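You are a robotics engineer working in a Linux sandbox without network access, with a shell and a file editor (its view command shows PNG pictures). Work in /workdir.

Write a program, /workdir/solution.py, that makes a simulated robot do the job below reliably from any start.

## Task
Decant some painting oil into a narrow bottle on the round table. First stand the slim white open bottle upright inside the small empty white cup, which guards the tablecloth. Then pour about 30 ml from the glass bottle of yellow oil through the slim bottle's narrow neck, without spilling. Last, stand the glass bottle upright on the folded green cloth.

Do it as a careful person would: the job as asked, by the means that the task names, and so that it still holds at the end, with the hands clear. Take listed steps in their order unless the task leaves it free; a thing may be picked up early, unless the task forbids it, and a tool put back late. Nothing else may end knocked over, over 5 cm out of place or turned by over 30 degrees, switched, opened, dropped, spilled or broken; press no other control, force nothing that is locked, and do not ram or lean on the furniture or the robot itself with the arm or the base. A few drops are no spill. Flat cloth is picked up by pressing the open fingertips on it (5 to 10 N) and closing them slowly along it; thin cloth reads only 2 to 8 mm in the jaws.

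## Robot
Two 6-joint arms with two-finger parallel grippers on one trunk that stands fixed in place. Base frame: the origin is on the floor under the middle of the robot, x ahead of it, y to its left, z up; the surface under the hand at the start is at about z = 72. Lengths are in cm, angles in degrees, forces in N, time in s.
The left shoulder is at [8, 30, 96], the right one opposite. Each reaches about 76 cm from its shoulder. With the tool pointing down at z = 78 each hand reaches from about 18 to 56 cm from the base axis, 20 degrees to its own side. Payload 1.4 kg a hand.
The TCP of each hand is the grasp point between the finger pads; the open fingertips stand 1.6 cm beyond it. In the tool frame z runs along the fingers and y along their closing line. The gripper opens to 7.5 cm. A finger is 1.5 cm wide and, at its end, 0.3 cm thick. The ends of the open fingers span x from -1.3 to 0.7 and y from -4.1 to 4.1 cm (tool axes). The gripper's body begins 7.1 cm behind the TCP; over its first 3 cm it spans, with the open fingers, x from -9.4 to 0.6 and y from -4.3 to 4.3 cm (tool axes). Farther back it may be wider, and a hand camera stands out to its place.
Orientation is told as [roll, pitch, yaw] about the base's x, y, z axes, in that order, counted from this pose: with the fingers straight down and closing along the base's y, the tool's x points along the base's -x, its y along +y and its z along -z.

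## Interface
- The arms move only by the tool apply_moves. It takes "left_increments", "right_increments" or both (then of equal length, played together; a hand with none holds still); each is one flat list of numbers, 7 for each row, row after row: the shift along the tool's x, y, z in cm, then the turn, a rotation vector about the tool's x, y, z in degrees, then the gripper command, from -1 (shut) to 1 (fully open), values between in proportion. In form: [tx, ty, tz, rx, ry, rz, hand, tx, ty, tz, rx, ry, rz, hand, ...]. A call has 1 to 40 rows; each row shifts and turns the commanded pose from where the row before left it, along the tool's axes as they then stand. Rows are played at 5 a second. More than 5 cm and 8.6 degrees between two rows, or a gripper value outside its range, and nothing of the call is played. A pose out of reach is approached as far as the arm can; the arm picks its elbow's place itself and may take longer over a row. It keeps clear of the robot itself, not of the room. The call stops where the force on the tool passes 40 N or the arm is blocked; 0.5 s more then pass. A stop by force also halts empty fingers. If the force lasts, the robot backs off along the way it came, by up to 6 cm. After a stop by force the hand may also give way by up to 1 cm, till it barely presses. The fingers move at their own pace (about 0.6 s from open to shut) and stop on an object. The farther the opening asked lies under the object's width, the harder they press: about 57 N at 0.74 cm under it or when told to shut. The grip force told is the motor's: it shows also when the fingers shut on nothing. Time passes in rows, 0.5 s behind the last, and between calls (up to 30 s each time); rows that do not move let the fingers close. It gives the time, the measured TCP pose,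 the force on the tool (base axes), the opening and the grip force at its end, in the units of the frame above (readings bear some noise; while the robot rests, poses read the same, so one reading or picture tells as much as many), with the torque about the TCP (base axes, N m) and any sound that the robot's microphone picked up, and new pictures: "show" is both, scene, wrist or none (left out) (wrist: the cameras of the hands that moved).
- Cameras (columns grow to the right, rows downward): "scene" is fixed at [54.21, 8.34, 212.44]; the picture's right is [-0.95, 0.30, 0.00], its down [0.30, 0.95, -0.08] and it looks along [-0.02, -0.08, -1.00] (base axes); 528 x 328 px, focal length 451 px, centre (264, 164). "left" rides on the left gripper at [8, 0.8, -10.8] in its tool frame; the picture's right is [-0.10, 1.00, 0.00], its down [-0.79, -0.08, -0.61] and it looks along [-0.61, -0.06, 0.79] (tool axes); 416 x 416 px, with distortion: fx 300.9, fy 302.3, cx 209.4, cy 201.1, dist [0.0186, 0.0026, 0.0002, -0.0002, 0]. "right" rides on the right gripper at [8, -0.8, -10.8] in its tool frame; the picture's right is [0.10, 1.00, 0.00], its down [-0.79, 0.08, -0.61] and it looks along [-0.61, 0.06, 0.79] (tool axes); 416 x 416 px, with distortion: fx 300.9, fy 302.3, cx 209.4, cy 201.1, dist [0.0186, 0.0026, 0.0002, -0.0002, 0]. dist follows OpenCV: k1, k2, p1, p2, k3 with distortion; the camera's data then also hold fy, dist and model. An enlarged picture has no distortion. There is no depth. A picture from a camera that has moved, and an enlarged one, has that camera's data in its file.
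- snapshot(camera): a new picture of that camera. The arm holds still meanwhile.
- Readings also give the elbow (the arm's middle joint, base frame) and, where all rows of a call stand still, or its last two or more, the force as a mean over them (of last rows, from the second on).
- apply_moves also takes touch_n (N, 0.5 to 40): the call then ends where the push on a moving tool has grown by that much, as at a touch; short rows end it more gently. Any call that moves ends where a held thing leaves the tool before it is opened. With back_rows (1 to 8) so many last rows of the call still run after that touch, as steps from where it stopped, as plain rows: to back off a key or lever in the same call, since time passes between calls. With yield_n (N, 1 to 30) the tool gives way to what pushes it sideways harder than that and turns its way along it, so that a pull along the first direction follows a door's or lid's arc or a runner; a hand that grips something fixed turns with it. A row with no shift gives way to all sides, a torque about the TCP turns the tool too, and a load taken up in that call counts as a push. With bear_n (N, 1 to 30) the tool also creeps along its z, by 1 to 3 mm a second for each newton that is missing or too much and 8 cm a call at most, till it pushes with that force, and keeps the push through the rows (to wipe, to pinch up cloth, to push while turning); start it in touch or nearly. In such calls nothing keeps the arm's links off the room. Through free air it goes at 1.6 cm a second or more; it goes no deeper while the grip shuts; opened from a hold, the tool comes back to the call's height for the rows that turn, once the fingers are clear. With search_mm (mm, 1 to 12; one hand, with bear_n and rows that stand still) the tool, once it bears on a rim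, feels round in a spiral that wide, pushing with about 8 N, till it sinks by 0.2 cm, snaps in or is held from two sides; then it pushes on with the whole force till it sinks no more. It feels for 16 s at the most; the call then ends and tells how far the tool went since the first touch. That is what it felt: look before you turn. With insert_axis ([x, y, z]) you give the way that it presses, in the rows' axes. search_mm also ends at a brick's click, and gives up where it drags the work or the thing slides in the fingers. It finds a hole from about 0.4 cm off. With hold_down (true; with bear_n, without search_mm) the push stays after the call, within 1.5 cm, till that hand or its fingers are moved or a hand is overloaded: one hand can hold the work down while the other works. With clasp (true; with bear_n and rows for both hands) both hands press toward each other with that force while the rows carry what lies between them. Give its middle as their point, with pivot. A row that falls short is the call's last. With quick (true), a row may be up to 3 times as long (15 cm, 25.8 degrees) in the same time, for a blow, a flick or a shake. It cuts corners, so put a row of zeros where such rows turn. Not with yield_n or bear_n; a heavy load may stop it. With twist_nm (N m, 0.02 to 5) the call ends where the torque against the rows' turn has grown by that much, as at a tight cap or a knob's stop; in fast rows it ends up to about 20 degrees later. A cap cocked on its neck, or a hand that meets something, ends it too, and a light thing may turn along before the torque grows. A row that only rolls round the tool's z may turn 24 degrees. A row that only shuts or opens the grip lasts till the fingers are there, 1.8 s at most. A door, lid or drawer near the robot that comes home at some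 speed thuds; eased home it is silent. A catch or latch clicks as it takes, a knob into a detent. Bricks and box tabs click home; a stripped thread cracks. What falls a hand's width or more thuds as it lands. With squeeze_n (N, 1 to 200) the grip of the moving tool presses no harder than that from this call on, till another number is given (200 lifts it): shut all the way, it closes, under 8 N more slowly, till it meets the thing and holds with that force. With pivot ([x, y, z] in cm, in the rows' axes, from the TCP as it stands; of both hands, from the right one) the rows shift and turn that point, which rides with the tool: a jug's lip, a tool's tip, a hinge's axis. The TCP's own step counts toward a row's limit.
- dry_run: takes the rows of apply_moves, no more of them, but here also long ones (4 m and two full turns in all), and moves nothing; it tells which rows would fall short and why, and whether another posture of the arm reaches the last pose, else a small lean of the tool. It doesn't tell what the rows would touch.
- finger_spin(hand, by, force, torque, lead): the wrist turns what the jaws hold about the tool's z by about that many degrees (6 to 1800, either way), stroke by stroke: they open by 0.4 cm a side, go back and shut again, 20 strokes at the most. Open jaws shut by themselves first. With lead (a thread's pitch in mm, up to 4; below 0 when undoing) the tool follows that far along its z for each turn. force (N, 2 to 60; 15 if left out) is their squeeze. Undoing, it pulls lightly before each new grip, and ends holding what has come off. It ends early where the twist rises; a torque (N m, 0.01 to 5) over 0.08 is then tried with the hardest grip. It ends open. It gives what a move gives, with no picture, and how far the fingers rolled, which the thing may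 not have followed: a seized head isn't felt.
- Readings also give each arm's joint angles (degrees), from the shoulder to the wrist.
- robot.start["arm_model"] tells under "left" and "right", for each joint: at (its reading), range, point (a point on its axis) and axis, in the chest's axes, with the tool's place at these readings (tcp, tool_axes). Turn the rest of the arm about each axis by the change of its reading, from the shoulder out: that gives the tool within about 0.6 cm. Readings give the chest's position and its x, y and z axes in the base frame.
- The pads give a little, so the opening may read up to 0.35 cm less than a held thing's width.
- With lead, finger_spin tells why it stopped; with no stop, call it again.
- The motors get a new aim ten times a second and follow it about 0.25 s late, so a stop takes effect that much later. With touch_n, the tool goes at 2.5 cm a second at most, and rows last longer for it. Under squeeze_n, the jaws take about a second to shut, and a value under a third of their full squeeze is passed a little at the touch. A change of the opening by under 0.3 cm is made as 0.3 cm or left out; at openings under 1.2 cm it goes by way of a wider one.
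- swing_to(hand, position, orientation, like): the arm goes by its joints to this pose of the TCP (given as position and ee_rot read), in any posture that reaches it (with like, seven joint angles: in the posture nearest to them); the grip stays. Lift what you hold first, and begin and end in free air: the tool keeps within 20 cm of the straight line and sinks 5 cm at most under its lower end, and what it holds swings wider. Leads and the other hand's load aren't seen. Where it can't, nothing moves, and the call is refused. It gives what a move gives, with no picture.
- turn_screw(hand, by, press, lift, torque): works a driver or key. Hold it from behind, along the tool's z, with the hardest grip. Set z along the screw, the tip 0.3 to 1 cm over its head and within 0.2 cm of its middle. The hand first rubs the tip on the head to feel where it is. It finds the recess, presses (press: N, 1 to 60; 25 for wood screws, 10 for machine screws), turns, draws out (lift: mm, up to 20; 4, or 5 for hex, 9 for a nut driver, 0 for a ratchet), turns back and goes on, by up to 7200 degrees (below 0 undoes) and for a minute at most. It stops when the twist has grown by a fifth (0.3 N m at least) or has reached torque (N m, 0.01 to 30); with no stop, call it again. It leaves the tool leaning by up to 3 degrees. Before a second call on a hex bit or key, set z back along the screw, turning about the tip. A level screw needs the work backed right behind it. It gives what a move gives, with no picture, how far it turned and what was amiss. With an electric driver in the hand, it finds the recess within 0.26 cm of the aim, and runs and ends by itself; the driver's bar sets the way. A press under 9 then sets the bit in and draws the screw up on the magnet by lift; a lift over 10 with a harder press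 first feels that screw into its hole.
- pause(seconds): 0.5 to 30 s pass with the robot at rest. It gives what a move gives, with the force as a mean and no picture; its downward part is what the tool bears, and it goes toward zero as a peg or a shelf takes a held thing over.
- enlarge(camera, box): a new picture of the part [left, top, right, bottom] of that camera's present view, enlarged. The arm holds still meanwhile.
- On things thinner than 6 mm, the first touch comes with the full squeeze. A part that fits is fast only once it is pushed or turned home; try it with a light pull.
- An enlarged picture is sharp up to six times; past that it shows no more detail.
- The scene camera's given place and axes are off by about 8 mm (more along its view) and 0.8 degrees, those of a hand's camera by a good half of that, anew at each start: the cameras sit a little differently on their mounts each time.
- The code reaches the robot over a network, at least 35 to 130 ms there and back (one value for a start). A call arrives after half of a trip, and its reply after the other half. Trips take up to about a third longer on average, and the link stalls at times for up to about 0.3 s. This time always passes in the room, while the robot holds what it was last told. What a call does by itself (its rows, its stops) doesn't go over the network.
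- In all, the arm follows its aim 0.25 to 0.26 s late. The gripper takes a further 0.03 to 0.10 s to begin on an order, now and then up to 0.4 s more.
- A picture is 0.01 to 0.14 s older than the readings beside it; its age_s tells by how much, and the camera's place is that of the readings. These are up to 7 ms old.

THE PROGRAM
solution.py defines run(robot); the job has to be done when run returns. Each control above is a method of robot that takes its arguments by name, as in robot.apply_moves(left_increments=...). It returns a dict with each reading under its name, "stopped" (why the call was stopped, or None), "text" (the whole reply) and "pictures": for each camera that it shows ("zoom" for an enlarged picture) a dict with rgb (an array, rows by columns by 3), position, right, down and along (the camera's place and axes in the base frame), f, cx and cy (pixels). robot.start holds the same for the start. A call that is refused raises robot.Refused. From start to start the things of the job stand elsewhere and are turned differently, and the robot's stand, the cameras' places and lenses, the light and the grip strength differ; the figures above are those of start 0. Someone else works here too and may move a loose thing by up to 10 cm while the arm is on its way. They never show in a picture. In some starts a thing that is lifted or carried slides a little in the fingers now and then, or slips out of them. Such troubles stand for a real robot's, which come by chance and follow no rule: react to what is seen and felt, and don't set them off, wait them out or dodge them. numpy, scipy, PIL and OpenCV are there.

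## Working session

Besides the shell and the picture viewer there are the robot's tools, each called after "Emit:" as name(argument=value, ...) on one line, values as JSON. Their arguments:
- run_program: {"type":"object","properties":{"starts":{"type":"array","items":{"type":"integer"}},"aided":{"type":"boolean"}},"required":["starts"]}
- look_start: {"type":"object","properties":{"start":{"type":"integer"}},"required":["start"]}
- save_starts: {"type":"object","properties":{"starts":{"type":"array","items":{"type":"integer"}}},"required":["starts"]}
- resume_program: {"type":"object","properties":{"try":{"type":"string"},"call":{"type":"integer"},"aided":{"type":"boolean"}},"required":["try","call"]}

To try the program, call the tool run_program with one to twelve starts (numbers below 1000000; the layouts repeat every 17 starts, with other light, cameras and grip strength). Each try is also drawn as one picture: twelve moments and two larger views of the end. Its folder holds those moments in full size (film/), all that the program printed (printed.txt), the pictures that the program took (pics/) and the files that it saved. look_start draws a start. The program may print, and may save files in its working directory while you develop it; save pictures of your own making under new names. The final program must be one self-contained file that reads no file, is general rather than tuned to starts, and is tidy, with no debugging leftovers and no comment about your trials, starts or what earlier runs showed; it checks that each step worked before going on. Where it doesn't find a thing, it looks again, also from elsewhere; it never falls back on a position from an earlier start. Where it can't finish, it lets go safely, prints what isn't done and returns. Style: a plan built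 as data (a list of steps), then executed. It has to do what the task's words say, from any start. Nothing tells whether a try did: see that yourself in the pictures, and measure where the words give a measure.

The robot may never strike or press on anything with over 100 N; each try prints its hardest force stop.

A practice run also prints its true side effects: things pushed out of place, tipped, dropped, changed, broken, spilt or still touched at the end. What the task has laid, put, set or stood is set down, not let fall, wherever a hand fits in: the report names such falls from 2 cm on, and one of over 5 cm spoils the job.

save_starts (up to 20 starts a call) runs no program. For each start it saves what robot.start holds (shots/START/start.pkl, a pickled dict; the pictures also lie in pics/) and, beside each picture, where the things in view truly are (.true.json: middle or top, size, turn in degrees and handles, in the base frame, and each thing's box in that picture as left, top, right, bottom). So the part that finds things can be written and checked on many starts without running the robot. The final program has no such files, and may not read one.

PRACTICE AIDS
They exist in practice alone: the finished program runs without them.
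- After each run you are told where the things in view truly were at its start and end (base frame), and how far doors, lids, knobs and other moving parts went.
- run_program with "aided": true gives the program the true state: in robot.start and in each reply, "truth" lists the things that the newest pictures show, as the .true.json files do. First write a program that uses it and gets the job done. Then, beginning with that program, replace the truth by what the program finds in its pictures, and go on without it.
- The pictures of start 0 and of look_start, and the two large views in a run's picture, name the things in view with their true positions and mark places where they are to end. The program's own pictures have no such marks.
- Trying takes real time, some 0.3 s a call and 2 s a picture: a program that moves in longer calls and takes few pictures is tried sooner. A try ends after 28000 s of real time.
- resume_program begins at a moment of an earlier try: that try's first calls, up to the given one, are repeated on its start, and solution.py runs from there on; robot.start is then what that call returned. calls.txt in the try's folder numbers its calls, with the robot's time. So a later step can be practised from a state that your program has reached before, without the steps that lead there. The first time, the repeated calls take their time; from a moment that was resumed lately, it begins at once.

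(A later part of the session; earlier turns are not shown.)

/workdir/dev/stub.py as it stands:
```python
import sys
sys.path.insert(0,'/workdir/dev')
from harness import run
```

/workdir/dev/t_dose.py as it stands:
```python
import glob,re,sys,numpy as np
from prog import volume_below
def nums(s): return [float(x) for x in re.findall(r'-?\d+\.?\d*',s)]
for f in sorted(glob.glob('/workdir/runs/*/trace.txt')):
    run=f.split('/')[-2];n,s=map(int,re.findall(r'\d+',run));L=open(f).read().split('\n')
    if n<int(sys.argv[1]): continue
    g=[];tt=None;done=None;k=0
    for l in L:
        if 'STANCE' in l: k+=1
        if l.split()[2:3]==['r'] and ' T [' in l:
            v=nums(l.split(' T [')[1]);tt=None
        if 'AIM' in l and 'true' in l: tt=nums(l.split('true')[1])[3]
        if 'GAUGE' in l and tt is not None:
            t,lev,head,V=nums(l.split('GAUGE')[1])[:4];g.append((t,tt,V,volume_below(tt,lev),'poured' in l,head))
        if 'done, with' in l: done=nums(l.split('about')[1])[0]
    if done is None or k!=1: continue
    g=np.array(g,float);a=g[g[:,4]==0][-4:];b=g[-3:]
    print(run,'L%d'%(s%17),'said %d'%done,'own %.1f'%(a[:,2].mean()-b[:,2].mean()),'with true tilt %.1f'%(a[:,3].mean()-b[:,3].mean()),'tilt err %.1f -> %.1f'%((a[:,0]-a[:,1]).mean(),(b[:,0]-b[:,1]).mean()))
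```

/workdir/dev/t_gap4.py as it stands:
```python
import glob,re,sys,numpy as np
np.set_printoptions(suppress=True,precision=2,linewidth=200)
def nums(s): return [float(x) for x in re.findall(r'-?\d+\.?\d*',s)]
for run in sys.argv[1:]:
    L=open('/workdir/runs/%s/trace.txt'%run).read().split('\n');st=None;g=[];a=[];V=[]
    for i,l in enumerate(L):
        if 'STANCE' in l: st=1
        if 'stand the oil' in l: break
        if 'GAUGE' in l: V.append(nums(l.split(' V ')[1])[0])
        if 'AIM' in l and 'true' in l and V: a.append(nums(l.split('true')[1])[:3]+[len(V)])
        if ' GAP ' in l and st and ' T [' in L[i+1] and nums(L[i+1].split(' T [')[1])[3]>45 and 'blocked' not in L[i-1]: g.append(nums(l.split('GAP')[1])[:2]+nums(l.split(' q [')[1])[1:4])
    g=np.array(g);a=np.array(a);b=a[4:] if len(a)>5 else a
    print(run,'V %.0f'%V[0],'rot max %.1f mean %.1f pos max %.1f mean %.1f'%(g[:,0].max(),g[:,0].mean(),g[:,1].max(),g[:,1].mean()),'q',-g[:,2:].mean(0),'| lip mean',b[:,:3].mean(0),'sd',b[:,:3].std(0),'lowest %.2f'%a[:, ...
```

```bash
cd /workdir; sed -n 995,1200p dev/prog.py
```

```text
def holds_to_pour(arm):
    return not arm.slid and 30 < slant_of(arm) < 66


class Pour:
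    """The oil bottle over the slim one. The pouring hand's camera keeps the lip over the mouth;
    the other hand's camera reads the oil's level on the bottle's shoulder."""

    GAP, SHORT = 1.35, 0.15                 # the lip's place: above the mouth, and short of its middle
    DROOP, HOVER = 0.7, 2.6                 # the loaded hand lies lower than it reads; it arrives this high
    REACH = 70.0                            # the farthest that the mouth should be from the shoulder
    EASY_SAG = 3.9                          # a wrist that gives more than this may count as blocked
    COLLAR_LEAN = 1.0                       # the collar's outline looks this much more tilted than the bottle is
    STILL, TRICKLE, STREAM = -0.15, 0.3, 0.95       # heights of the oil above the lip

    def __init__(self, table, arm, watcher):
        self.table, self.arm, self.watcher, self.grasp = table, arm, watcher, arm.grasp
        height = table.origins[OIL][2] + CUP_FLOOR + SLIM_HEIGHT + self.DROOP
        self.mouth = np.array([*table.places[SLIM][:2], height])
        self.leans, self.lean = [], 0.0     # how much more the watcher finds the bottle tilted than the hand has it
        self.course, self.twist, self.first_tilt = table.choose(arm, self._stances(), "pour", spare=(SLIM,))
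        self.tilt, self.rise = self.first_tilt, self.HOVER
        self.overview = self.collar_offset = self.full = None
        self.poured = 0.0

    def _stances(self):
        """Best are those that spare the wrist and turn the bottle's shoulder to where the other hand can look."""
        for course, twist in product(range(110, 200, 5), range(-5, 36, 5)):
            later = [self._hand_pose(course, twist, 70, 2), self._hand_pose(course, twist, 90, 0)]
            strain = max(0.0, abs(self.arm.sag(self.arm.joints(later[0]))[3]) - self.EASY_SAG)
            penalty = 1.5 * strain + abs(twist - 5) / 80 + max((course - 150) / 150, (150 - course) / 20)
            for first in (52, 58, 64):
                poses = [self._hand_pose(course, twist, first, self.HOVER), *later]
                yield penalty + (first - 52) / 40, poses, (course, twist, first)

    def _hand_pose(self, course, twist, tilt, rise):
        """The bottle's top points toward the heading course, the hand beside it and raised by twist."""
        bottle = Pose(R=turn(course * UP) @ turn((tilt - self.lean) * Y) @ turn((90 + twist) * UP))
        lip = self.mouth + (self.GAP + rise) * UP - self.SHORT * heading(course)
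        return bottle.moved(lip - lip_of(bottle)) @ self.grasp.inverse()

    def post_watcher(self):
        """Set the other hand's camera a little below the oil's surface, looking at the bottle's shoulder."""
        def options():
            target = self.table.places[SLIM] + (SLIM_HEIGHT - 0.3) * UP - 2.5 * heading(self.course)
            pouring = self.arm.spheres(self.arm.joints(self._hand_pose(self.course, self.twist, 80, 0)))
            for angle, distance in product(range(25, 71, 5), (27, 29, 31, 34)):
                pose = self.watcher.aiming(target + distance * heading(self.course - angle), target, -5)
                body = self.watcher.spheres(self.watcher.joints(pose))
                gap = (cdist(body[:, :3], pouring[:, :3]) - body[:, 3:] - pouring[:, 3]).min()
                yield abs(angle - 50) / 40 + abs(distance - 29) / 20 + max(0, 7 - gap) / 2, [pose], pose

        self.table.travel(self.watcher, self.table.choose(self.watcher, options(), "watch"))

    def approach(self):
        """Bring the lip over the mouth; if that is out of the picture, a little lower and farther on."""
        self.overview = self.watcher.view()
        self.table.travel(self.arm, self._hand_pose(self.course, self.twist, self.tilt, self.rise))
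        try:
            self.aim(2.4)
        except Trouble:
            if not holds_to_pour(self.arm):
                raise
            self.mouth = self.mouth + 0.8 * heading(self.course)
            self.tip(self.tilt, self.HOVER / 2)
            self.aim(3.0)

    def tip(self, tilt, rise=0.0, swing=1.5):
        """Turn the bottle about its lip, which ends rise cm above its pouring place."""
        n = int(max(abs(tilt - self.tilt) / swing, abs(rise - self.rise) / 0.5)) + 1
        steps = np.linspace((self.tilt, self.rise), (tilt, rise), n + 1)[1:]
        self.arm.follow([self.arm.joints(self._hand_pose(self.course, self.twist, *step)) for step in steps])
        self.tilt, self.rise = tilt, rise

    def aim(self, half=0.6):
        """Find collar and mouth anew; returns how far, sideways, the lip is from its place."""
        view = self.arm.view()
        track_collar(self.arm, view)
        if not holds_to_pour(self.arm):
            raise Trouble("the oil bottle has slid in the fingers")
        self.grasp = self.arm.grasp
        expected = Pose(self.mouth - SLIM_HEIGHT * UP)
        found = view.locate(MOUTH if half > 1 else KNOWN_MOUTH, expected, self.mouth, (half, half, half, 3),
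                            *box(half, half, max(0.15, half / 14)))
        self.mouth = found.seen.at(SLIM_HEIGHT)
        return apart(lip_of(self.arm.load), self.mouth - self.SHORT * heading(self.course))

    def gauge(self):
        """The bottle's tilt as the hand has it, and the oil's level."""
        half, offset = 0.8, self.collar_offset
        if offset is None:
            half, offset = 2.0, self.table.places[SLIM] + SLIM_HEIGHT * UP - self.mouth
        view = self.watcher.view(self.overview.frame(self.arm.load.at(10.5) + offset, 5.5))
        expected, self.collar_offset = self.arm.load.moved(offset), None
        bottle = view.locate(BAND, expected, expected.at(COLLAR_HEIGHT), (0.3, 0.3, 0.5, 2),
                             (view.axes[0], half, 0.06), (view.axes[1], half, 0.06)).seen
        self.collar_offset = bottle.at(COLLAR_HEIGHT) - self.arm.load.at(COLLAR_HEIGHT)
        if self.full is None:
            self.learn_lean(view, self.arm.load.moved(self.collar_offset))
        return self.arm.load.tilt, oil_level(view, bottle)

    def learn_lean(self, view, bottle):
        found = view.fit(BAND.shape, bottle, bottle.at(COLLAR_HEIGHT), (0.3, 0.3, 0.3, 8), 0.15, colours=BAND.colours)
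        self.leans.append(found.seen.tilt - self.COLLAR_LEAN - bottle.tilt)
        self.lean = float(np.clip(np.median(self.leans), -2, 2))

    def volume(self, tilt, level):
        return volume_below(tilt + self.lean, level)

    def measure(self):
        """Tilt on and come down until the oil stands just below the lip; returns its volume as read on the way."""
        readings = []
        for _ in range(16):
            readings.append(self.gauge())
            volumes = [self.volume(*reading) for reading in readings]
            ahead = tilt_for(max(volumes[-2:]), self.STILL) - self.tilt
            if ahead < 0.6 and self.rise == 0 and len(volumes) > 2 and np.std(volumes[-3:]) < 3:
                return float(np.median(volumes[-4:]))
            step = min(ahead, 5, max(ahead / 2, 1.5))
            self.tip(self.tilt + step, min(self.rise, 0.15 * max(0.0, ahead - step - 2)))
            self.aim(1.0)
        raise Trouble("the oil's level makes no sense")

    def centre(self):
        for _ in range(6):
            if self.aim(1.0) < 0.25:
                return
            self.tip(self.tilt)
        raise Trouble("the lip does not come over the mouth")

    def stream(self, amount):
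        """Tilt on slowly until this much has left the bottle, or the lip is off its place."""
        left, flow = self.full - self.poured, 0.0
        for _ in range(45):
            pace = 0.0 if self.poured + 2.5 * flow > amount else 0.6 if self.poured > 3 else 1.0
            onward = max(self.tilt + pace, min(self.tilt + 2.5, tilt_for(left, self.TRICKLE)))
            self.tip(min(onward, tilt_for(left, self.STREAM)))
            if self.aim() > 0.65:
                return
            gone = float(np.clip(left - self.volume(*self.gauge()), -3, 7))
            left, flow, self.poured = left - gone, (flow + gone) / 2, self.poured + gone
            if self.poured + flow / 2 > amount:
                return

    def run(self, dose):
        """Let a thin stream run, tilt back to measure at rest, and top up if need be."""
        self.full = self.measure()
        for _ in range(6):
            self.centre()
            try:
                self.stream(dose)
            except Trouble as trouble:
                print(f"pouring is broken off: {trouble}")
                if not self.arm.held:
                    raise
            self.tip(max(self.first_tilt, tilt_for(self.full - self.poured, self.STILL) - 6), swing=2.5)
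            self.table.link.call("pause", seconds=1.5)
            self.poured = self.full - self.measure()
            if self.poured > dose - 3.5:
                return
        raise Trouble("the oil does not run")

    def withdraw(self):
        self.tip(min(self.tilt, self.first_tilt), self.HOVER + 1, swing=2.5)


def track_collar(arm, view):
    """Follow the oil bottle by its collar, as it slides along its axis and turns about the fingers' pads."""
    load = arm.load
    x, y, z = load.R.T
    for width, enough in ((0.2, 1.5 * COLLAR.enough), (0.8, COLLAR.enough)):
        feet = grid(load.p, (x, 2, 0.1), (y, width, 0.1), (z, 2.6, 0.2))
        scores = view.match(COLLAR, feet, load.R)
        if scores.max() > enough:
            break
    arm.astray = scores.max() <= enough
    if arm.astray:
        raise Trouble("the oil bottle's collar is not clear to see")
    seen = view.fit(COLLAR.shape, Pose(feet[scores.argmax()], load.R), arm.pose.p, (0.2, 0.2, 0.2, 0.1), 0.12).seen
    slide = seen.p - load.p
    if np.linalg.norm(slide) > 0.1:
        angle = np.degrees(slide @ x / (COLLAR_HEIGHT - OIL.grip_height))
        arm.hold_at(seen.turned(angle * y, seen.at(COLLAR_HEIGHT)))


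def oil_level(view, bottle):
    """The height over the collar's middle of the sharp line on the shoulder that has amber below it."""
    axis = bottle.R[:, 2]
    side, up = unit(np.cross(UP, axis)), unit(UP - axis * axis[2])
    side *= np.sign(side @ (view.eye - bottle.p))
    shoulder = (BORE_HEIGHTS > 7.8) & (BORE_HEIGHTS < 11.5)
    h, r, levels = BORE_HEIGHTS[shoulder], BORE_RADII[shoulder], np.arange(-4.8, 1.0, 0.01)
    high = (levels[:, None] - (h - COLLAR_HEIGHT) * axis[2]) / up[2]
    wide = np.sqrt(np.maximum(r ** 2 - high ** 2, 0))
    line = bottle.p + h[:, None] * axis + high[..., None] * up + wide[..., None] * side
    lines = line + np.linspace(-0.04, 0.04, 5)[:, None, None, None] * (h - h.mean())[:, None] * UP
    warm, red = (np.nan_to_num(view.sample(view.maps[colour], lines)) for colour in ("warm", "red"))

    def fall(strip, rows):
        return (np.roll(strip, rows, 1) - np.roll(strip, -rows, 1)) * (wide > 0.3)

    amber, edge = ramp(warm, 0, 0.14), np.tanh((fall(red, 5) / 0.06) ** 2)
    sharp = np.tanh(2 * fall(amber, 5)) + 1.5 * edge * (1 - np.roll(edge, 12, 1))
    oil_below = fall(ndimage.uniform_filter1d(amber, 70, 1), 35)
```

```bash
cd /workdir; cp solution.py /tmp/solution_048.py; cp dev/prog.py /tmp/prog_051.py; cp -r dev/parts /tmp/parts_051; cp dev/stub.py solution.py; cat dev/harness.py | head -150
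```

```text
"""Runs prog.run with logging: trace.txt (text), trace.pkl (pictures and arguments), ov/*.png (overlays)."""
import pickle,os,sys,time,traceback
import prog
from prog import *
from draw import overlay
np.set_printoptions(suppress=True,linewidth=220,precision=2)
NAMES={LABELLED:'linseed',KNOWN_MOUTH:'empty var',SHADED:'empty var',SLIM:'empty var',CUP:'mixing',OIL:'linseed',CLOTH:'folded',NECK:'empty var',MOUTH:'empty var',COLLAR:'linseed',BAND:'linseed',RIM:'mixing'}
class Proxy:
    Refused=None
    def __init__(s,r):
        s.r=r;s.start=r.start;s.Refused=r.Refused;s.truth={};s.n=0;s.clock=0;s.note(r.start)
    def note(s,rep):
        s.clock=rep.get('clock',s.clock)
        for t in rep.get('truth') or []:
            if 'centre' in t and t['name'].startswith(tuple(NAMES.values())):
                o=s.truth.get(t['name']);s.truth[t['name']]=t
                held=[a.held for a in ARMS if a.held]
                if o and not any(t['name'].startswith(NAMES[h]) for h in held):
                    d=np.subtract(t['centre'],o['centre'])
                    if np.linalg.norm(d)>0.5 or abs(t.get('tilt',0)-o.get('tilt',0))>3: log('MOVED',t['name'],np.array(o['centre']),'->',np.array(t['centre']),'tilt',t.get('tilt'))
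    def T(s,th):
        t=[t for k,t in s.truth.items() if k.startswith(NAMES.get(th,'?'))];return t[0] if t else None
    def __getattr__(s,k):
        f=getattr(s.r,k)
        def g(**kw):
            rep=f(**kw);s.n+=1;s.note(rep)
            if k not in KEYS: KEYS.add(k);log('KEYS',k,'right_position' in rep,'left_position' in rep,rep.get('right_ee_rot'))
            extra=[l for l in rep['text'].split('\n') if any(w in l for w in('reach','stopped','sound','heard','thud'))]
            if extra: log('   TEXT',*extra)
            return rep
        return g
KEYS=set();SC=[];LAST=[None];HELD=set();LOG=[];REC=[];ARMS=[];P=None
def log(*a): LOG.append('%d t%.0f '%((P.n,P.clock) if P else (0,0))+' '.join(('%.2f'%x if isinstance(x,float) else str(x)) for x in a))
def wrap(cls,name):
    def deco(f):
        old=getattr(cls,name);setattr(cls,name,lambda *a,**k:f(old,*a,**k))
    return deco
DONE=False
def install():
    @wrap(View,'__init__')
    def _(old,s,picture,correction=Pose()):
        old(s,picture,correction);LAST[0]=s;s.pic=picture;s.corr=correction;s.n=P.n;s.marks=[];REC.append(dict(n=P.n,pic=picture,corr=(correction.p,correction.R),marks=s.marks,truth=dict(P.truth)))
    @wrap(View,'fit')
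    def _(old,s,*a,**k):
        s.lastfit=old(s,*a,**k);s.fits=getattr(s,'fits',[])+[s.lastfit];return s.lastfit
    @wrap(View,'match')
    def _(old,s,*a,**k):
        r=old(s,*a,**k);s.lastscore=r.max();return r
    @wrap(View,'locate')
    def _(old,s,thing,expected,pivot,spread,*axes):
        s.fits=[];f=None
        try: f=old(s,thing,expected,pivot,spread,*axes);return f
        finally:
            f=f or max(s.fits,key=lambda x:x.quality);key=[k for k,v in vars(prog).items() if v is thing][0]
            s.marks.append(dict(thing=key,expected=(expected.p,expected.R),pivot=pivot,spread=spread,axes=axes,seen=(f.seen.p,f.seen.R),q=f.quality,score=s.lastscore))
            t=P.T(thing);tr=''
            if t and thing in(LABELLED,SHADED,SLIM,CUP,OIL,RIM): tr='true-place %s'%(np.array([*t['centre'][:2],t['foot_top_z'][0]])-f.place)
            log('  see',key,'sc',float(s.lastscore),'q',float(f.quality),'(%s)'%' '.join('%.2f'%x.quality for x in s.fits),'d',f.place-expected.p,'lean',turn_vector(f.seen.R@expected.R.T).round(1),tr)
    @wrap(Arm,'__init__')
    def _(old,s,*a):
        old(s,*a);ARMS.append(s);log('mount',s.side,s.mount.p)
    @wrap(Arm,'follow')
    def _(old,s,path,learn=True):
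        try: return old(s,path,learn)
        finally: log(s.side[0],len(path),'at',s.pose.p.round(1),'err',s.pose.p-s.pose_at(path[-1]).p,'dq',(s.joints(s.pose)-path[-1]).round(1),'sl %.0f'%s.slack(path[-1]),'op',s.opening,*(('T',np.array(P.T(s.held)['centre']),P.T(s.held).get('tilt')) if s.held and P.T(s.held) else ()))
    @wrap(Arm,'_play')
    def _(old,s,commands,**k):
        try: return old(s,commands,**k)
        finally:
            if s.held is OIL and s.mass:
                c=commands[-1];r=s.link.readings
                log('  GAP %.1f cm %.1f'%(c.angle_to(s.reading),np.linalg.norm(c.p-s.reading.p)),'lead %.1f'%c.angle_to(s.chain(s.aim)[1]),'q',(s.joints(c@s.bend)-s.joints(s.pose)).round(1),'sag',s.sag(s.aim).round(1),'trim',s.trim[0,1:4].round(1),s.trim[1,1:4].round(1),'F',r['right_ft_force'])
    @wrap(Arm,'close_on')
    def _(old,s,*a):
        try: return old(s,*a)
        finally: log('GRIP',s.opening,s.grasp and s.grasp.inverse().p,'bend',turn_vector(s.bend.R))
    def where(s):
        return ['%s %s%s'%(t.name[:4],s.places[t][:2].round(1),'e%s'%(np.array(P.T(t)['centre'][:2])-s.places[t][:2]).round(1) if P.T(t) else '') for t in s.loose() if t in s.places]
    @wrap(Table,'_search')
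    def _(old,s,view,thing,*a):
        r=old(s,view,thing,*a);SC.append('%.2f'%r[0]);view.marks.append(dict(spot=r[1]-a[1],name=[k for k,v in vars(prog).items() if v is thing][0]));return r
    for nm in('survey','watch'):
        @wrap(Table,nm)
        def _(old,s,nm=nm):
            SC.clear()
            try: old(s)
            finally: log(nm,*SC,*where(s))
    prog.PLAN[1]=prog.PLAN[1]._replace(act=Table.survey)
    @wrap(Job,'check_cloth')
    def _(old,s):
        try: old(s)
        finally:
            pts=grid(s.places[CLOTH]-s.offset,(X,18,1),(Y,18,1));a,b=(v.sample(v.maps['green'],pts) for v in (s.views[CLOTH],LAST[0]))
            log('CLOTH changed',int(np.sum(a*b<-0.6)),'green',int(np.sum(b>0.5)),'true',P.T(CLOTH) and np.subtract(P.T(CLOTH)['centre'],P.T(OIL)['centre']));LAST[0].marks.append(dict(spot=s.places[CLOTH]-s.offset,name='CLOTH'))
    @wrap(Arm,'view')
    def _(old,s,frame=None):
        v=old(s,frame);t=s.held and P.T(s.held)
        if t and frame is None:
            h=(s.load.inverse()@np.array(t['centre']))-s.held.height/2*UP;log('  inhand true-own',h,'tilt',t['tilt'],'own %.0f'%s.load.tilt)
        return v
    oldt=prog.track_slim
    def ts(arm,view):
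        E=arm.load;oldt(arm,view);f=view.lastfit;log('  flanks q',float(f.quality),'foot',(f.seen.p-E.p)@E.R,'d',(f.place-E.p)@E.R)
    prog.track_slim=ts
    oldc=prog.track_collar
    def tc(arm,view):
        E=arm.load;view.lastfit=Sighting(E,E.p,0.0)
        try: oldc(arm,view)
        finally:
            f=view.lastfit;log('  see COLLAR sc',float(view.lastscore),'q',float(f.quality),'d',(f.seen.p-E.p)@E.R)
            view.marks.append(dict(thing='COLLAR',expected=(E.p,E.R),pivot=arm.pose.p,spread=None,axes=None,seen=(arm.load.p,arm.load.R),q=f.quality,score=view.lastscore))
    prog.track_collar=tc
    @wrap(Arm,'hold_at')
    def _(old,s,pose,**k):
        g=s.grasp;old(s,pose,**k)
        if g is not None and s.held in HELD:
            d=s.grasp.inverse().p-g.inverse().p
            if np.linalg.norm(d)>0.3 or g.angle_to(s.grasp)>2: log('SLID',s.held.name,d,float(g.angle_to(s.grasp)))
        HELD.add(s.held)
    @wrap(Pour,'aim')
    def _(old,s,*a):
        r=old(s,*a);B=s.arm.load;F=turn(s.course*UP);t,m=P.T(OIL),P.T(SLIM);tr=''
        if t and m:
            Bt=Pose(R=turn(bearing(B.R[:,2])*UP)@turn(t['tilt']*Y));Bt=Bt.moved(np.array(t['centre'])-Bt.at(7.15));tr='true %s tilt %s'%((lip_of(Bt)-m['centre']-7.5*UP)@F,t['tilt'])
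        log('AIM gap',(lip_of(B)-s.mouth)@F,'tilt %.1f'%B.tilt,'mouth',s.mouth,tr);return r
    oldl=prog.oil_level
    def lvl(view,b):
        r=oldl(view,b);view.marks.append(dict(level=r,bottle=(b.p,b.R)));return r
    prog.oil_level=lvl
    @wrap(Pour,'gauge')
    def _(old,s):
        r0=old(s);r=s.volume(*r0);t=r0[0]+s.lean;L=r0[1];log('GAUGE tilt %.1f level %.2f head %.2f V %.1f'%(t,L,L-brim(t),r),'off',s.collar_offset,'poured %.1f'%(s.full-r) if s.full else 'lean %.2f %.2f'%(s.leans[-1],s.lean));return r0
    @wrap(Pour,'approach')
    def _(old,s):
        log('STANCE',s.course,s.twist,s.first_tilt,'watch',s.watcher.pose@s.watcher.lens-s.table.places[SLIM]-15*UP);return old(s)
    prog.print=lambda *a:(log('##',*a),print(*a) if ':' in a[0] or a[0].startswith('done') else 0)
def run(robot):
    global P,DONE
    P=Proxy(robot);LOG.clear();REC.clear();ARMS.clear();HELD.clear()
    if not DONE:
        install();DONE=True
        if os.path.exists('/workdir/dev/extra.py'): exec(open('/workdir/dev/extra.py').read(),globals())
    try: prog.run(P)
    except Exception: log(traceback.format_exc());print(traceback.format_exc()[-300:])
    finally:
        open('trace.txt','w').write('\n'.join(LOG)+'\n');pickle.dump(REC,open('trace.pkl','wb'))
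```

Emit:
run_program(starts=[120,205,239,163,146,174], aided=true)

```text
start 120: the program ran to its end; ended at 195 s after 141 calls; force stops 0; side effects: none; picture: runs/051_start120/film.png
truly, at the start (base frame, cm): empty varnish bottle middle [61.9, 24.3, 79.5], turned 75.0 degrees; mixing cup top [56.1, 16.1, 72.4], turned 48.0 degrees; linseed oil bottle middle [40.6, -0.8, 79.1], turned -131.0 degrees; folded cleaning cloth middle [53.7, -14.2, 73.0], turned -89.0 degrees; water tub middle [50.3, -41.3, 78.2], turned -153.0 degrees; mixing cup middle [56.1, 16.1, 75.5], turned 48.0 degrees; paint tube middle [65.2, -30.9, 72.7], turned 130.0 degrees; paint tube middle [66.8, -32.6, 72.7], turned 130.0 degrees; white bottle cap middle [33.9, 1.4, 73.1], turned -135.0 degrees; tube cap middle [68.8, -27.8, 73.1], turned 130.0 degrees; paint tube middle [68.4, -34.3, 72.7], turned 130.0 degrees; narrow white paintbrush middle [72.8, 28.8, 79.2], turned -157.0 degrees; tube cap middle [70.4, -29.6, 73.1], turned 130.0 degrees; paint tube middle [69.7, -36.3, 72.7], turned 130.0 degrees; red brush pot middle [73.8, 30.3, 77.0], turned -135.0 degrees; paint tube middle [71.5, -37.9, 72.7], turned 130.0 degrees
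truly, at the end (base frame, cm): empty varnish bottle middle [56.4, 16.1, 79.9], turned 54.0 degrees; mixing cup top [56.1, 16.1, 72.4], turned 48.0 degrees; linseed oil bottle middle [55.4, -13.4, 81.2], turned -149.0 degrees; folded cleaning cloth middle [53.7, -14.2, 73.0], turned -89.0 degrees; water tub middle [50.3, -41.3, 78.2], turned -153.0 degrees; mixing cup middle [56.1, 16.1, 75.5], turned 48.0 degrees; white bottle cap middle [33.9, 1.4, 73.1], turned -135.0 degrees; paint tube middle [65.2, -30.9, 72.7], turned 130.0 degrees; paint tube middle [66.8, -32.6, 72.7], turned 130.0 degrees
done, with about 28 ml poured

start 205: the program ran to its end; ended at 200 s after 145 calls; force stops 0; side effects: none; picture: runs/051_start205/film.png
truly, at the start (base frame, cm): empty varnish bottle middle [61.9, 24.3, 79.5], turned 75.0 degrees; mixing cup top [56.1, 16.1, 72.4], turned 48.0 degrees; linseed oil bottle middle [40.6, -0.8, 79.1], turned -131.0 degrees; folded cleaning cloth middle [53.7, -14.2, 73.0], turned -89.0 degrees; water tub middle [50.3, -41.3, 78.2], turned -153.0 degrees; mixing cup middle [56.1, 16.1, 75.5], turned 48.0 degrees; paint tube middle [65.2, -30.9, 72.7], turned 130.0 degrees; paint tube middle [66.8, -32.6, 72.7], turned 130.0 degrees; tube cap middle [68.8, -27.8, 73.1], turned 130.0 degrees; paint tube middle [68.4, -34.3, 72.7], turned 130.0 degrees; white bottle cap middle [33.9, 1.4, 73.1], turned -135.0 degrees; narrow white paintbrush middle [72.8, 28.8, 79.2], turned -157.0 degrees; tube cap middle [70.4, -29.6, 73.1], turned 130.0 degrees; paint tube middle [69.7, -36.3, 72.7], turned 130.0 degrees; tube cap middle [72.0, -31.3, 73.1], turned 130.0 degrees; red brush pot middle [73.8, 30.3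, 77.0], turned -135.0 degrees
truly, at the end (base frame, cm): empty varnish bottle middle [56.5, 16.0, 79.9], turned 62.0 degrees; mixing cup top [56.1, 16.1, 72.4], turned 48.0 degrees; linseed oil bottle middle [54.6, -13.6, 81.2], turned -150.0 degrees; folded cleaning cloth middle [53.7, -14.2, 73.0], turned -89.0 degrees; water tub middle [50.3, -41.3, 78.2], turned -153.0 degrees; mixing cup middle [56.1, 16.1, 75.5], turned 48.0 degrees; white bottle cap middle [33.9, 1.4, 73.1], turned -135.0 degrees; paint tube middle [65.2, -30.9, 72.7], turned 130.0 degrees; paint tube middle [66.8, -32.6, 72.7], turned 130.0 degrees
done, with about 28 ml poured

start 239: the program ran to its end; ended at 219 s after 176 calls; force stops 0; side effects: none; picture: runs/051_start239/film.png
truly, at the start (base frame, cm): empty varnish bottle middle [61.9, 24.3, 79.5], turned 75.0 degrees; mixing cup top [56.1, 16.1, 72.4], turned 48.0 degrees; linseed oil bottle middle [40.6, -0.8, 79.1], turned -131.0 degrees; folded cleaning cloth middle [53.7, -14.2, 73.0], turned -89.0 degrees; water tub middle [50.3, -41.3, 78.2], turned -153.0 degrees; mixing cup middle [56.1, 16.1, 75.5], turned 48.0 degrees; paint tube middle [65.2, -30.9, 72.7], turned 130.0 degrees; paint tube middle [66.8, -32.6, 72.7], turned 130.0 degrees; tube cap middle [68.8, -27.8, 73.1], turned 130.0 degrees; paint tube middle [68.4, -34.3, 72.7], turned 130.0 degrees; white bottle cap middle [33.9, 1.4, 73.1], turned -135.0 degrees; narrow white paintbrush middle [72.8, 28.8, 79.2], turned -157.0 degrees; tube cap middle [70.4, -29.6, 73.1], turned 130.0 degrees; paint tube middle [69.7, -36.3, 72.7], turned 130.0 degrees; red brush pot middle [73.8, 30.3, 77.0], turned -135.0 degrees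; paint tube middle [71.5, -37.9, 72.7], turned 130.0 degrees
truly, at the end (base frame, cm): empty varnish bottle middle [56.8, 16.0, 79.9], turned 60.0 degrees; mixing cup top [56.1, 16.1, 72.4], turned 48.0 degrees; linseed oil bottle middle [55.7, -13.2, 81.2], turned -149.0 degrees; folded cleaning cloth middle [53.7, -14.2, 73.0], turned -89.0 degrees; water tub middle [50.3, -41.3, 78.2], turned -153.0 degrees; mixing cup middle [56.1, 16.1, 75.5], turned 48.0 degrees; white bottle cap middle [33.9, 1.4, 73.1], turned -135.0 degrees; paint tube middle [65.2, -30.9, 72.7], turned 130.0 degrees; paint tube middle [66.8, -32.6, 72.7], turned 130.0 degrees
done, with about 31 ml poured

start 163: the program ran to its end; ended at 196 s after 133 calls; force stops 0; side effects: none; picture: runs/051_start163/film.png
truly, at the start (base frame, cm): empty varnish bottle middle [64.2, 6.5, 79.5], turned -136.0 degrees; mixing cup top [61.1, 17.5, 72.4], turned 125.0 degrees; linseed oil bottle middle [45.4, 2.7, 79.1], turned -47.0 degrees; folded cleaning cloth middle [62.2, -19.8, 73.0], turned 130.0 degrees; water tub middle [53.9, -44.8, 78.2], turned -153.0 degrees; mixing cup middle [61.1, 17.5, 75.5], turned 125.0 degrees; white bottle cap middle [37.5, -2.1, 73.1], turned -135.0 degrees; paint tube middle [68.8, -34.4, 72.7], turned 130.0 degrees; paint tube middle [70.3, -36.1, 72.7], turned 130.0 degrees; tube cap middle [72.4, -31.4, 73.1], turned 130.0 degrees; paint tube middle [71.9, -37.9, 72.7], turned 130.0 degrees; narrow white paintbrush middle [76.3, 25.2, 79.2], turned -157.0 degrees; tube cap middle [73.9, -33.1, 73.1], turned 130.0 degrees; paint tube middle [73.2, -39.8, 72.7], turned 130.0 degrees; tube cap middle [75.5, -34.9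, 73.1], turned 130.0 degrees; red brush pot middle [77.3, 26.7, 77.0], turned -135.0 degrees
truly, at the end (base frame, cm): empty varnish bottle middle [59.6, 15.9, 79.9], turned -126.0 degrees; mixing cup top [59.3, 16.2, 72.4], turned 126.0 degrees; linseed oil bottle middle [59.9, -19.5, 81.2], turned -74.0 degrees; folded cleaning cloth middle [62.2, -19.8, 73.0], turned 130.0 degrees; water tub middle [53.9, -44.8, 78.2], turned -153.0 degrees; mixing cup middle [59.3, 16.2, 75.5], turned 126.0 degrees; white bottle cap middle [37.5, -2.1, 73.1], turned -135.0 degrees
done, with about 28 ml poured

start 146: the program ran to its end; ended at 217 s after 148 calls; force stops 0; side effects: none; picture: runs/051_start146/film.png
truly, at the start (base frame, cm): empty varnish bottle middle [64.2, 6.5, 79.5], turned -136.0 degrees; mixing cup top [61.1, 17.5, 72.4], turned 125.0 degrees; linseed oil bottle middle [45.4, 2.7, 79.1], turned -47.0 degrees; folded cleaning cloth middle [62.2, -19.8, 73.0], turned 130.0 degrees; water tub middle [53.9, -44.8, 78.2], turned -153.0 degrees; mixing cup middle [61.1, 17.5, 75.5], turned 125.0 degrees; white bottle cap middle [37.5, -2.1, 73.1], turned -135.0 degrees; paint tube middle [68.8, -34.4, 72.7], turned 130.0 degrees; paint tube middle [70.3, -36.1, 72.7], turned 130.0 degrees; tube cap middle [72.4, -31.4, 73.1], turned 130.0 degrees; paint tube middle [71.9, -37.9, 72.7], turned 130.0 degrees; tube cap middle [73.9, -33.1, 73.1], turned 130.0 degrees; paint tube middle [73.2, -39.8, 72.7], turned 130.0 degrees; tube cap middle [75.5, -34.9, 73.1], turned 130.0 degrees; red brush pot middle [77.3, 26.7, 77.0], turned -135.0 degrees; paint tube middle [75.0, -41.4, 72.7], turned 130.0 degrees
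truly, at the end (base frame, cm): empty varnish bottle middle [59.5, 15.8, 79.9], turned -122.0 degrees; mixing cup top [59.3, 16.1, 72.4], turned 122.0 degrees; linseed oil bottle middle [61.2, -18.9, 81.2], turned -79.0 degrees; folded cleaning cloth middle [62.2, -19.8, 73.0], turned 130.0 degrees; water tub middle [53.9, -44.8, 78.2], turned -153.0 degrees; mixing cup middle [59.3, 16.1, 75.5], turned 122.0 degrees; white bottle cap middle [37.5, -2.1, 73.1], turned -135.0 degrees
truly, parts that move: charcoal box tray slides from 0 (shut) to 82 (open) mm: 0 at the start, 0 to 0 on the way, 0 at the end
done, with about 29 ml poured

start 174: the program ran to its end; ended at 206 s after 139 calls; force stops 0; side effects: none; picture: runs/051_start174/film.png
truly, at the start (base frame, cm): empty varnish bottle middle [72.7, 11.5, 79.5], turned 6.0 degrees; mixing cup top [64.6, 1.1, 72.4], turned 15.0 degrees; linseed oil bottle middle [43.8, -13.4, 79.1], turned 117.0 degrees; folded cleaning cloth middle [60.4, -20.9, 73.0], turned -155.0 degrees; water tub middle [57.4, -48.4, 78.2], turned -153.0 degrees; white bottle cap middle [41.0, -5.7, 73.1], turned -135.0 degrees; paint tube middle [72.3, -37.9, 72.7], turned 130.0 degrees; paint tube middle [73.9, -39.7, 72.7], turned 130.0 degrees; tube cap middle [75.9, -34.9, 73.1], turned 130.0 degrees; paint tube middle [75.4, -41.4, 72.7], turned 130.0 degrees; mixing cup middle [64.6, 1.1, 75.5], turned 15.0 degrees; tube cap middle [77.5, -36.7, 73.1], turned 130.0 degrees; narrow white paintbrush middle [79.8, 21.7, 79.2], turned -157.0 degrees; paint tube middle [76.8, -43.4, 72.7], turned 130.0 degrees; tube cap middle [79.0, -38.4, 73.1], turned 130.0 degrees; red brush pot middle [80.9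, 23.2, 77.0], turned -135.0 degrees
truly, at the end (base frame, cm): empty varnish bottle middle [64.7, 1.0, 79.9], turned -6.0 degrees; mixing cup top [64.6, 1.1, 72.4], turned 15.0 degrees; linseed oil bottle middle [60.4, -19.6, 81.2], turned 102.0 degrees; folded cleaning cloth middle [60.4, -20.9, 73.0], turned -155.0 degrees; water tub middle [57.4, -48.4, 78.2], turned -153.0 degrees; white bottle cap middle [41.0, -5.7, 73.1], turned -135.0 degrees
done, with about 27 ml poured
```

```bash
cd /workdir; cp /tmp/solution_048.py solution.py; cd dev; export PYTHONPATH=.:$PYTHONPATH; python t_gap4.py 51 50 49 2>&1 | tail -30; python t_gap6.py 51 2>&1 | tail -20; python t_dose.py 51 2>&1 | tail -20; cat t_drops.py; grep -c "blocked" ../runs/051_*/trace.txt
```

```text
Traceback (most recent call last):
  File "/workdir/dev/t_gap4.py", line 5, in <module>
    L=open('/workdir/runs/%s/trace.txt'%run).read().split('\n');st=None;g=[];a=[];V=[]
      ~~~~^^^^^^^^^^^^^^^^^^^^^^^^^^^^^^^^^^
FileNotFoundError: [Errno 2] No such file or directory: '/workdir/runs/51/trace.txt'
051_start120 L1 V213 n23 gap min 3.4 mean 3.9 max 4.9 sag 3.9 | min-sag -0.4 dq sd 0.46 max 1.2 | trim [-1.8 -0.9]
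051_start205 L1 V208 n24 gap min 3.2 mean 3.8 max 4.3 sag 4.0 | min-sag -0.5 dq sd 0.28 max 0.7 | trim [-0.9 -0.8]
051_start239 L1 V206 n36 gap min 2.4 mean 3.1 max 3.8 sag 4.0 | min-sag -1.2 dq sd 0.41 max 0.8 | trim [-0.1 -0.2]
051_start174 L4 V217 n21 gap min 3.6 mean 4.0 max 4.6 sag 3.9 | min-sag -0.2 dq sd 0.43 max 1.2 | trim [-2. -1.]
051_start146 L10 V157 n24 gap min 2.8 mean 3.5 max 4.2 sag 4.3 | min-sag -1.2 dq sd 0.41 max 0.8 | trim [-0.4 -0.5]
051_start163 L10 V209 n19 gap min 3.6 mean 4.2 max 4.7 sag 4.2 | min-sag -0.4 dq sd 0.48 max 1.3 | trim [-1.4 -0.9]
051_start120 L1 said 28 own 28.9 with true tilt 28.9 tilt err -0.6 -> -0.3
051_start146 L10 said 29 own 28.9 with true tilt 30.3 tilt err 0.5 -> 0.2
051_start163 L10 said 28 own 28.0 with true tilt 25.6 tilt err 0.1 -> 0.5
051_start174 L4 said 27 own 27.1 with true tilt 25.2 tilt err 0.6 -> 0.8
051_start205 L1 said 28 own 27.6 with true tilt 30.9 tilt err -0.4 -> -0.9
051_start239 L1 said 31 own 31.6 with true tilt 31.6 tilt err -0.9 -> -0.4
import sys,pickle
from draw import *
ims=[]
for run,lo,hi in zip(sys.argv[1::3],sys.argv[2::3],sys.argv[3::3]):
    REC=pickle.load(open('/workdir/runs/%s/trace.pkl'%run,'rb'));a=[];b=[]
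    for r in REC:
        if not int(lo)<=r['n']<=int(hi): continue
        k=[m.get('thing') for m in r['marks']];v=View(r['pic'],Pose(*r['corr']));im=np.ascontiguousarray(r['pic']['rgb'])
        if 'KNOWN_MOUTH' in k:
            m=r['marks'][k.index('KNOWN_MOUTH')];c=v.project(Pose(*m['seen']).at(15.6));h=95
            im=cv2.warpAffine(im,np.array([[1.35,0,128-1.35*c[0]],[0,1.35,128-1.35*c[1]]]),(256,256),flags=cv2.INTER_CUBIC);t=a
        elif 'BAND' in k:
            m=r['marks'][k.index('BAND')];c=v.project(lip_of(Pose(*m['seen']))-1.6*UP);s=256/(6.5*v.focal[0]/29)
            im=cv2.warpAffine(im,np.array([[-s,0,128+s*c[0]],[0,-s,128+s*c[1]]]),(256,256),flags=cv2.INTER_CUBIC);t=b
        else: continue
        cv2.putText(im,'%s %d'%(run[:3],r['n']),(3,16),0,0.55,(255,255,0),1);t.append(im)
    ims+=a[:6]+b[:6]
sheet(ims,6)
../runs/051_start120/trace.txt:0
../runs/051_start146/trace.txt:0
../runs/051_start163/trace.txt:0
../runs/051_start174/trace.txt:0
../runs/051_start205/trace.txt:0
../runs/051_start239/trace.txt:0
```

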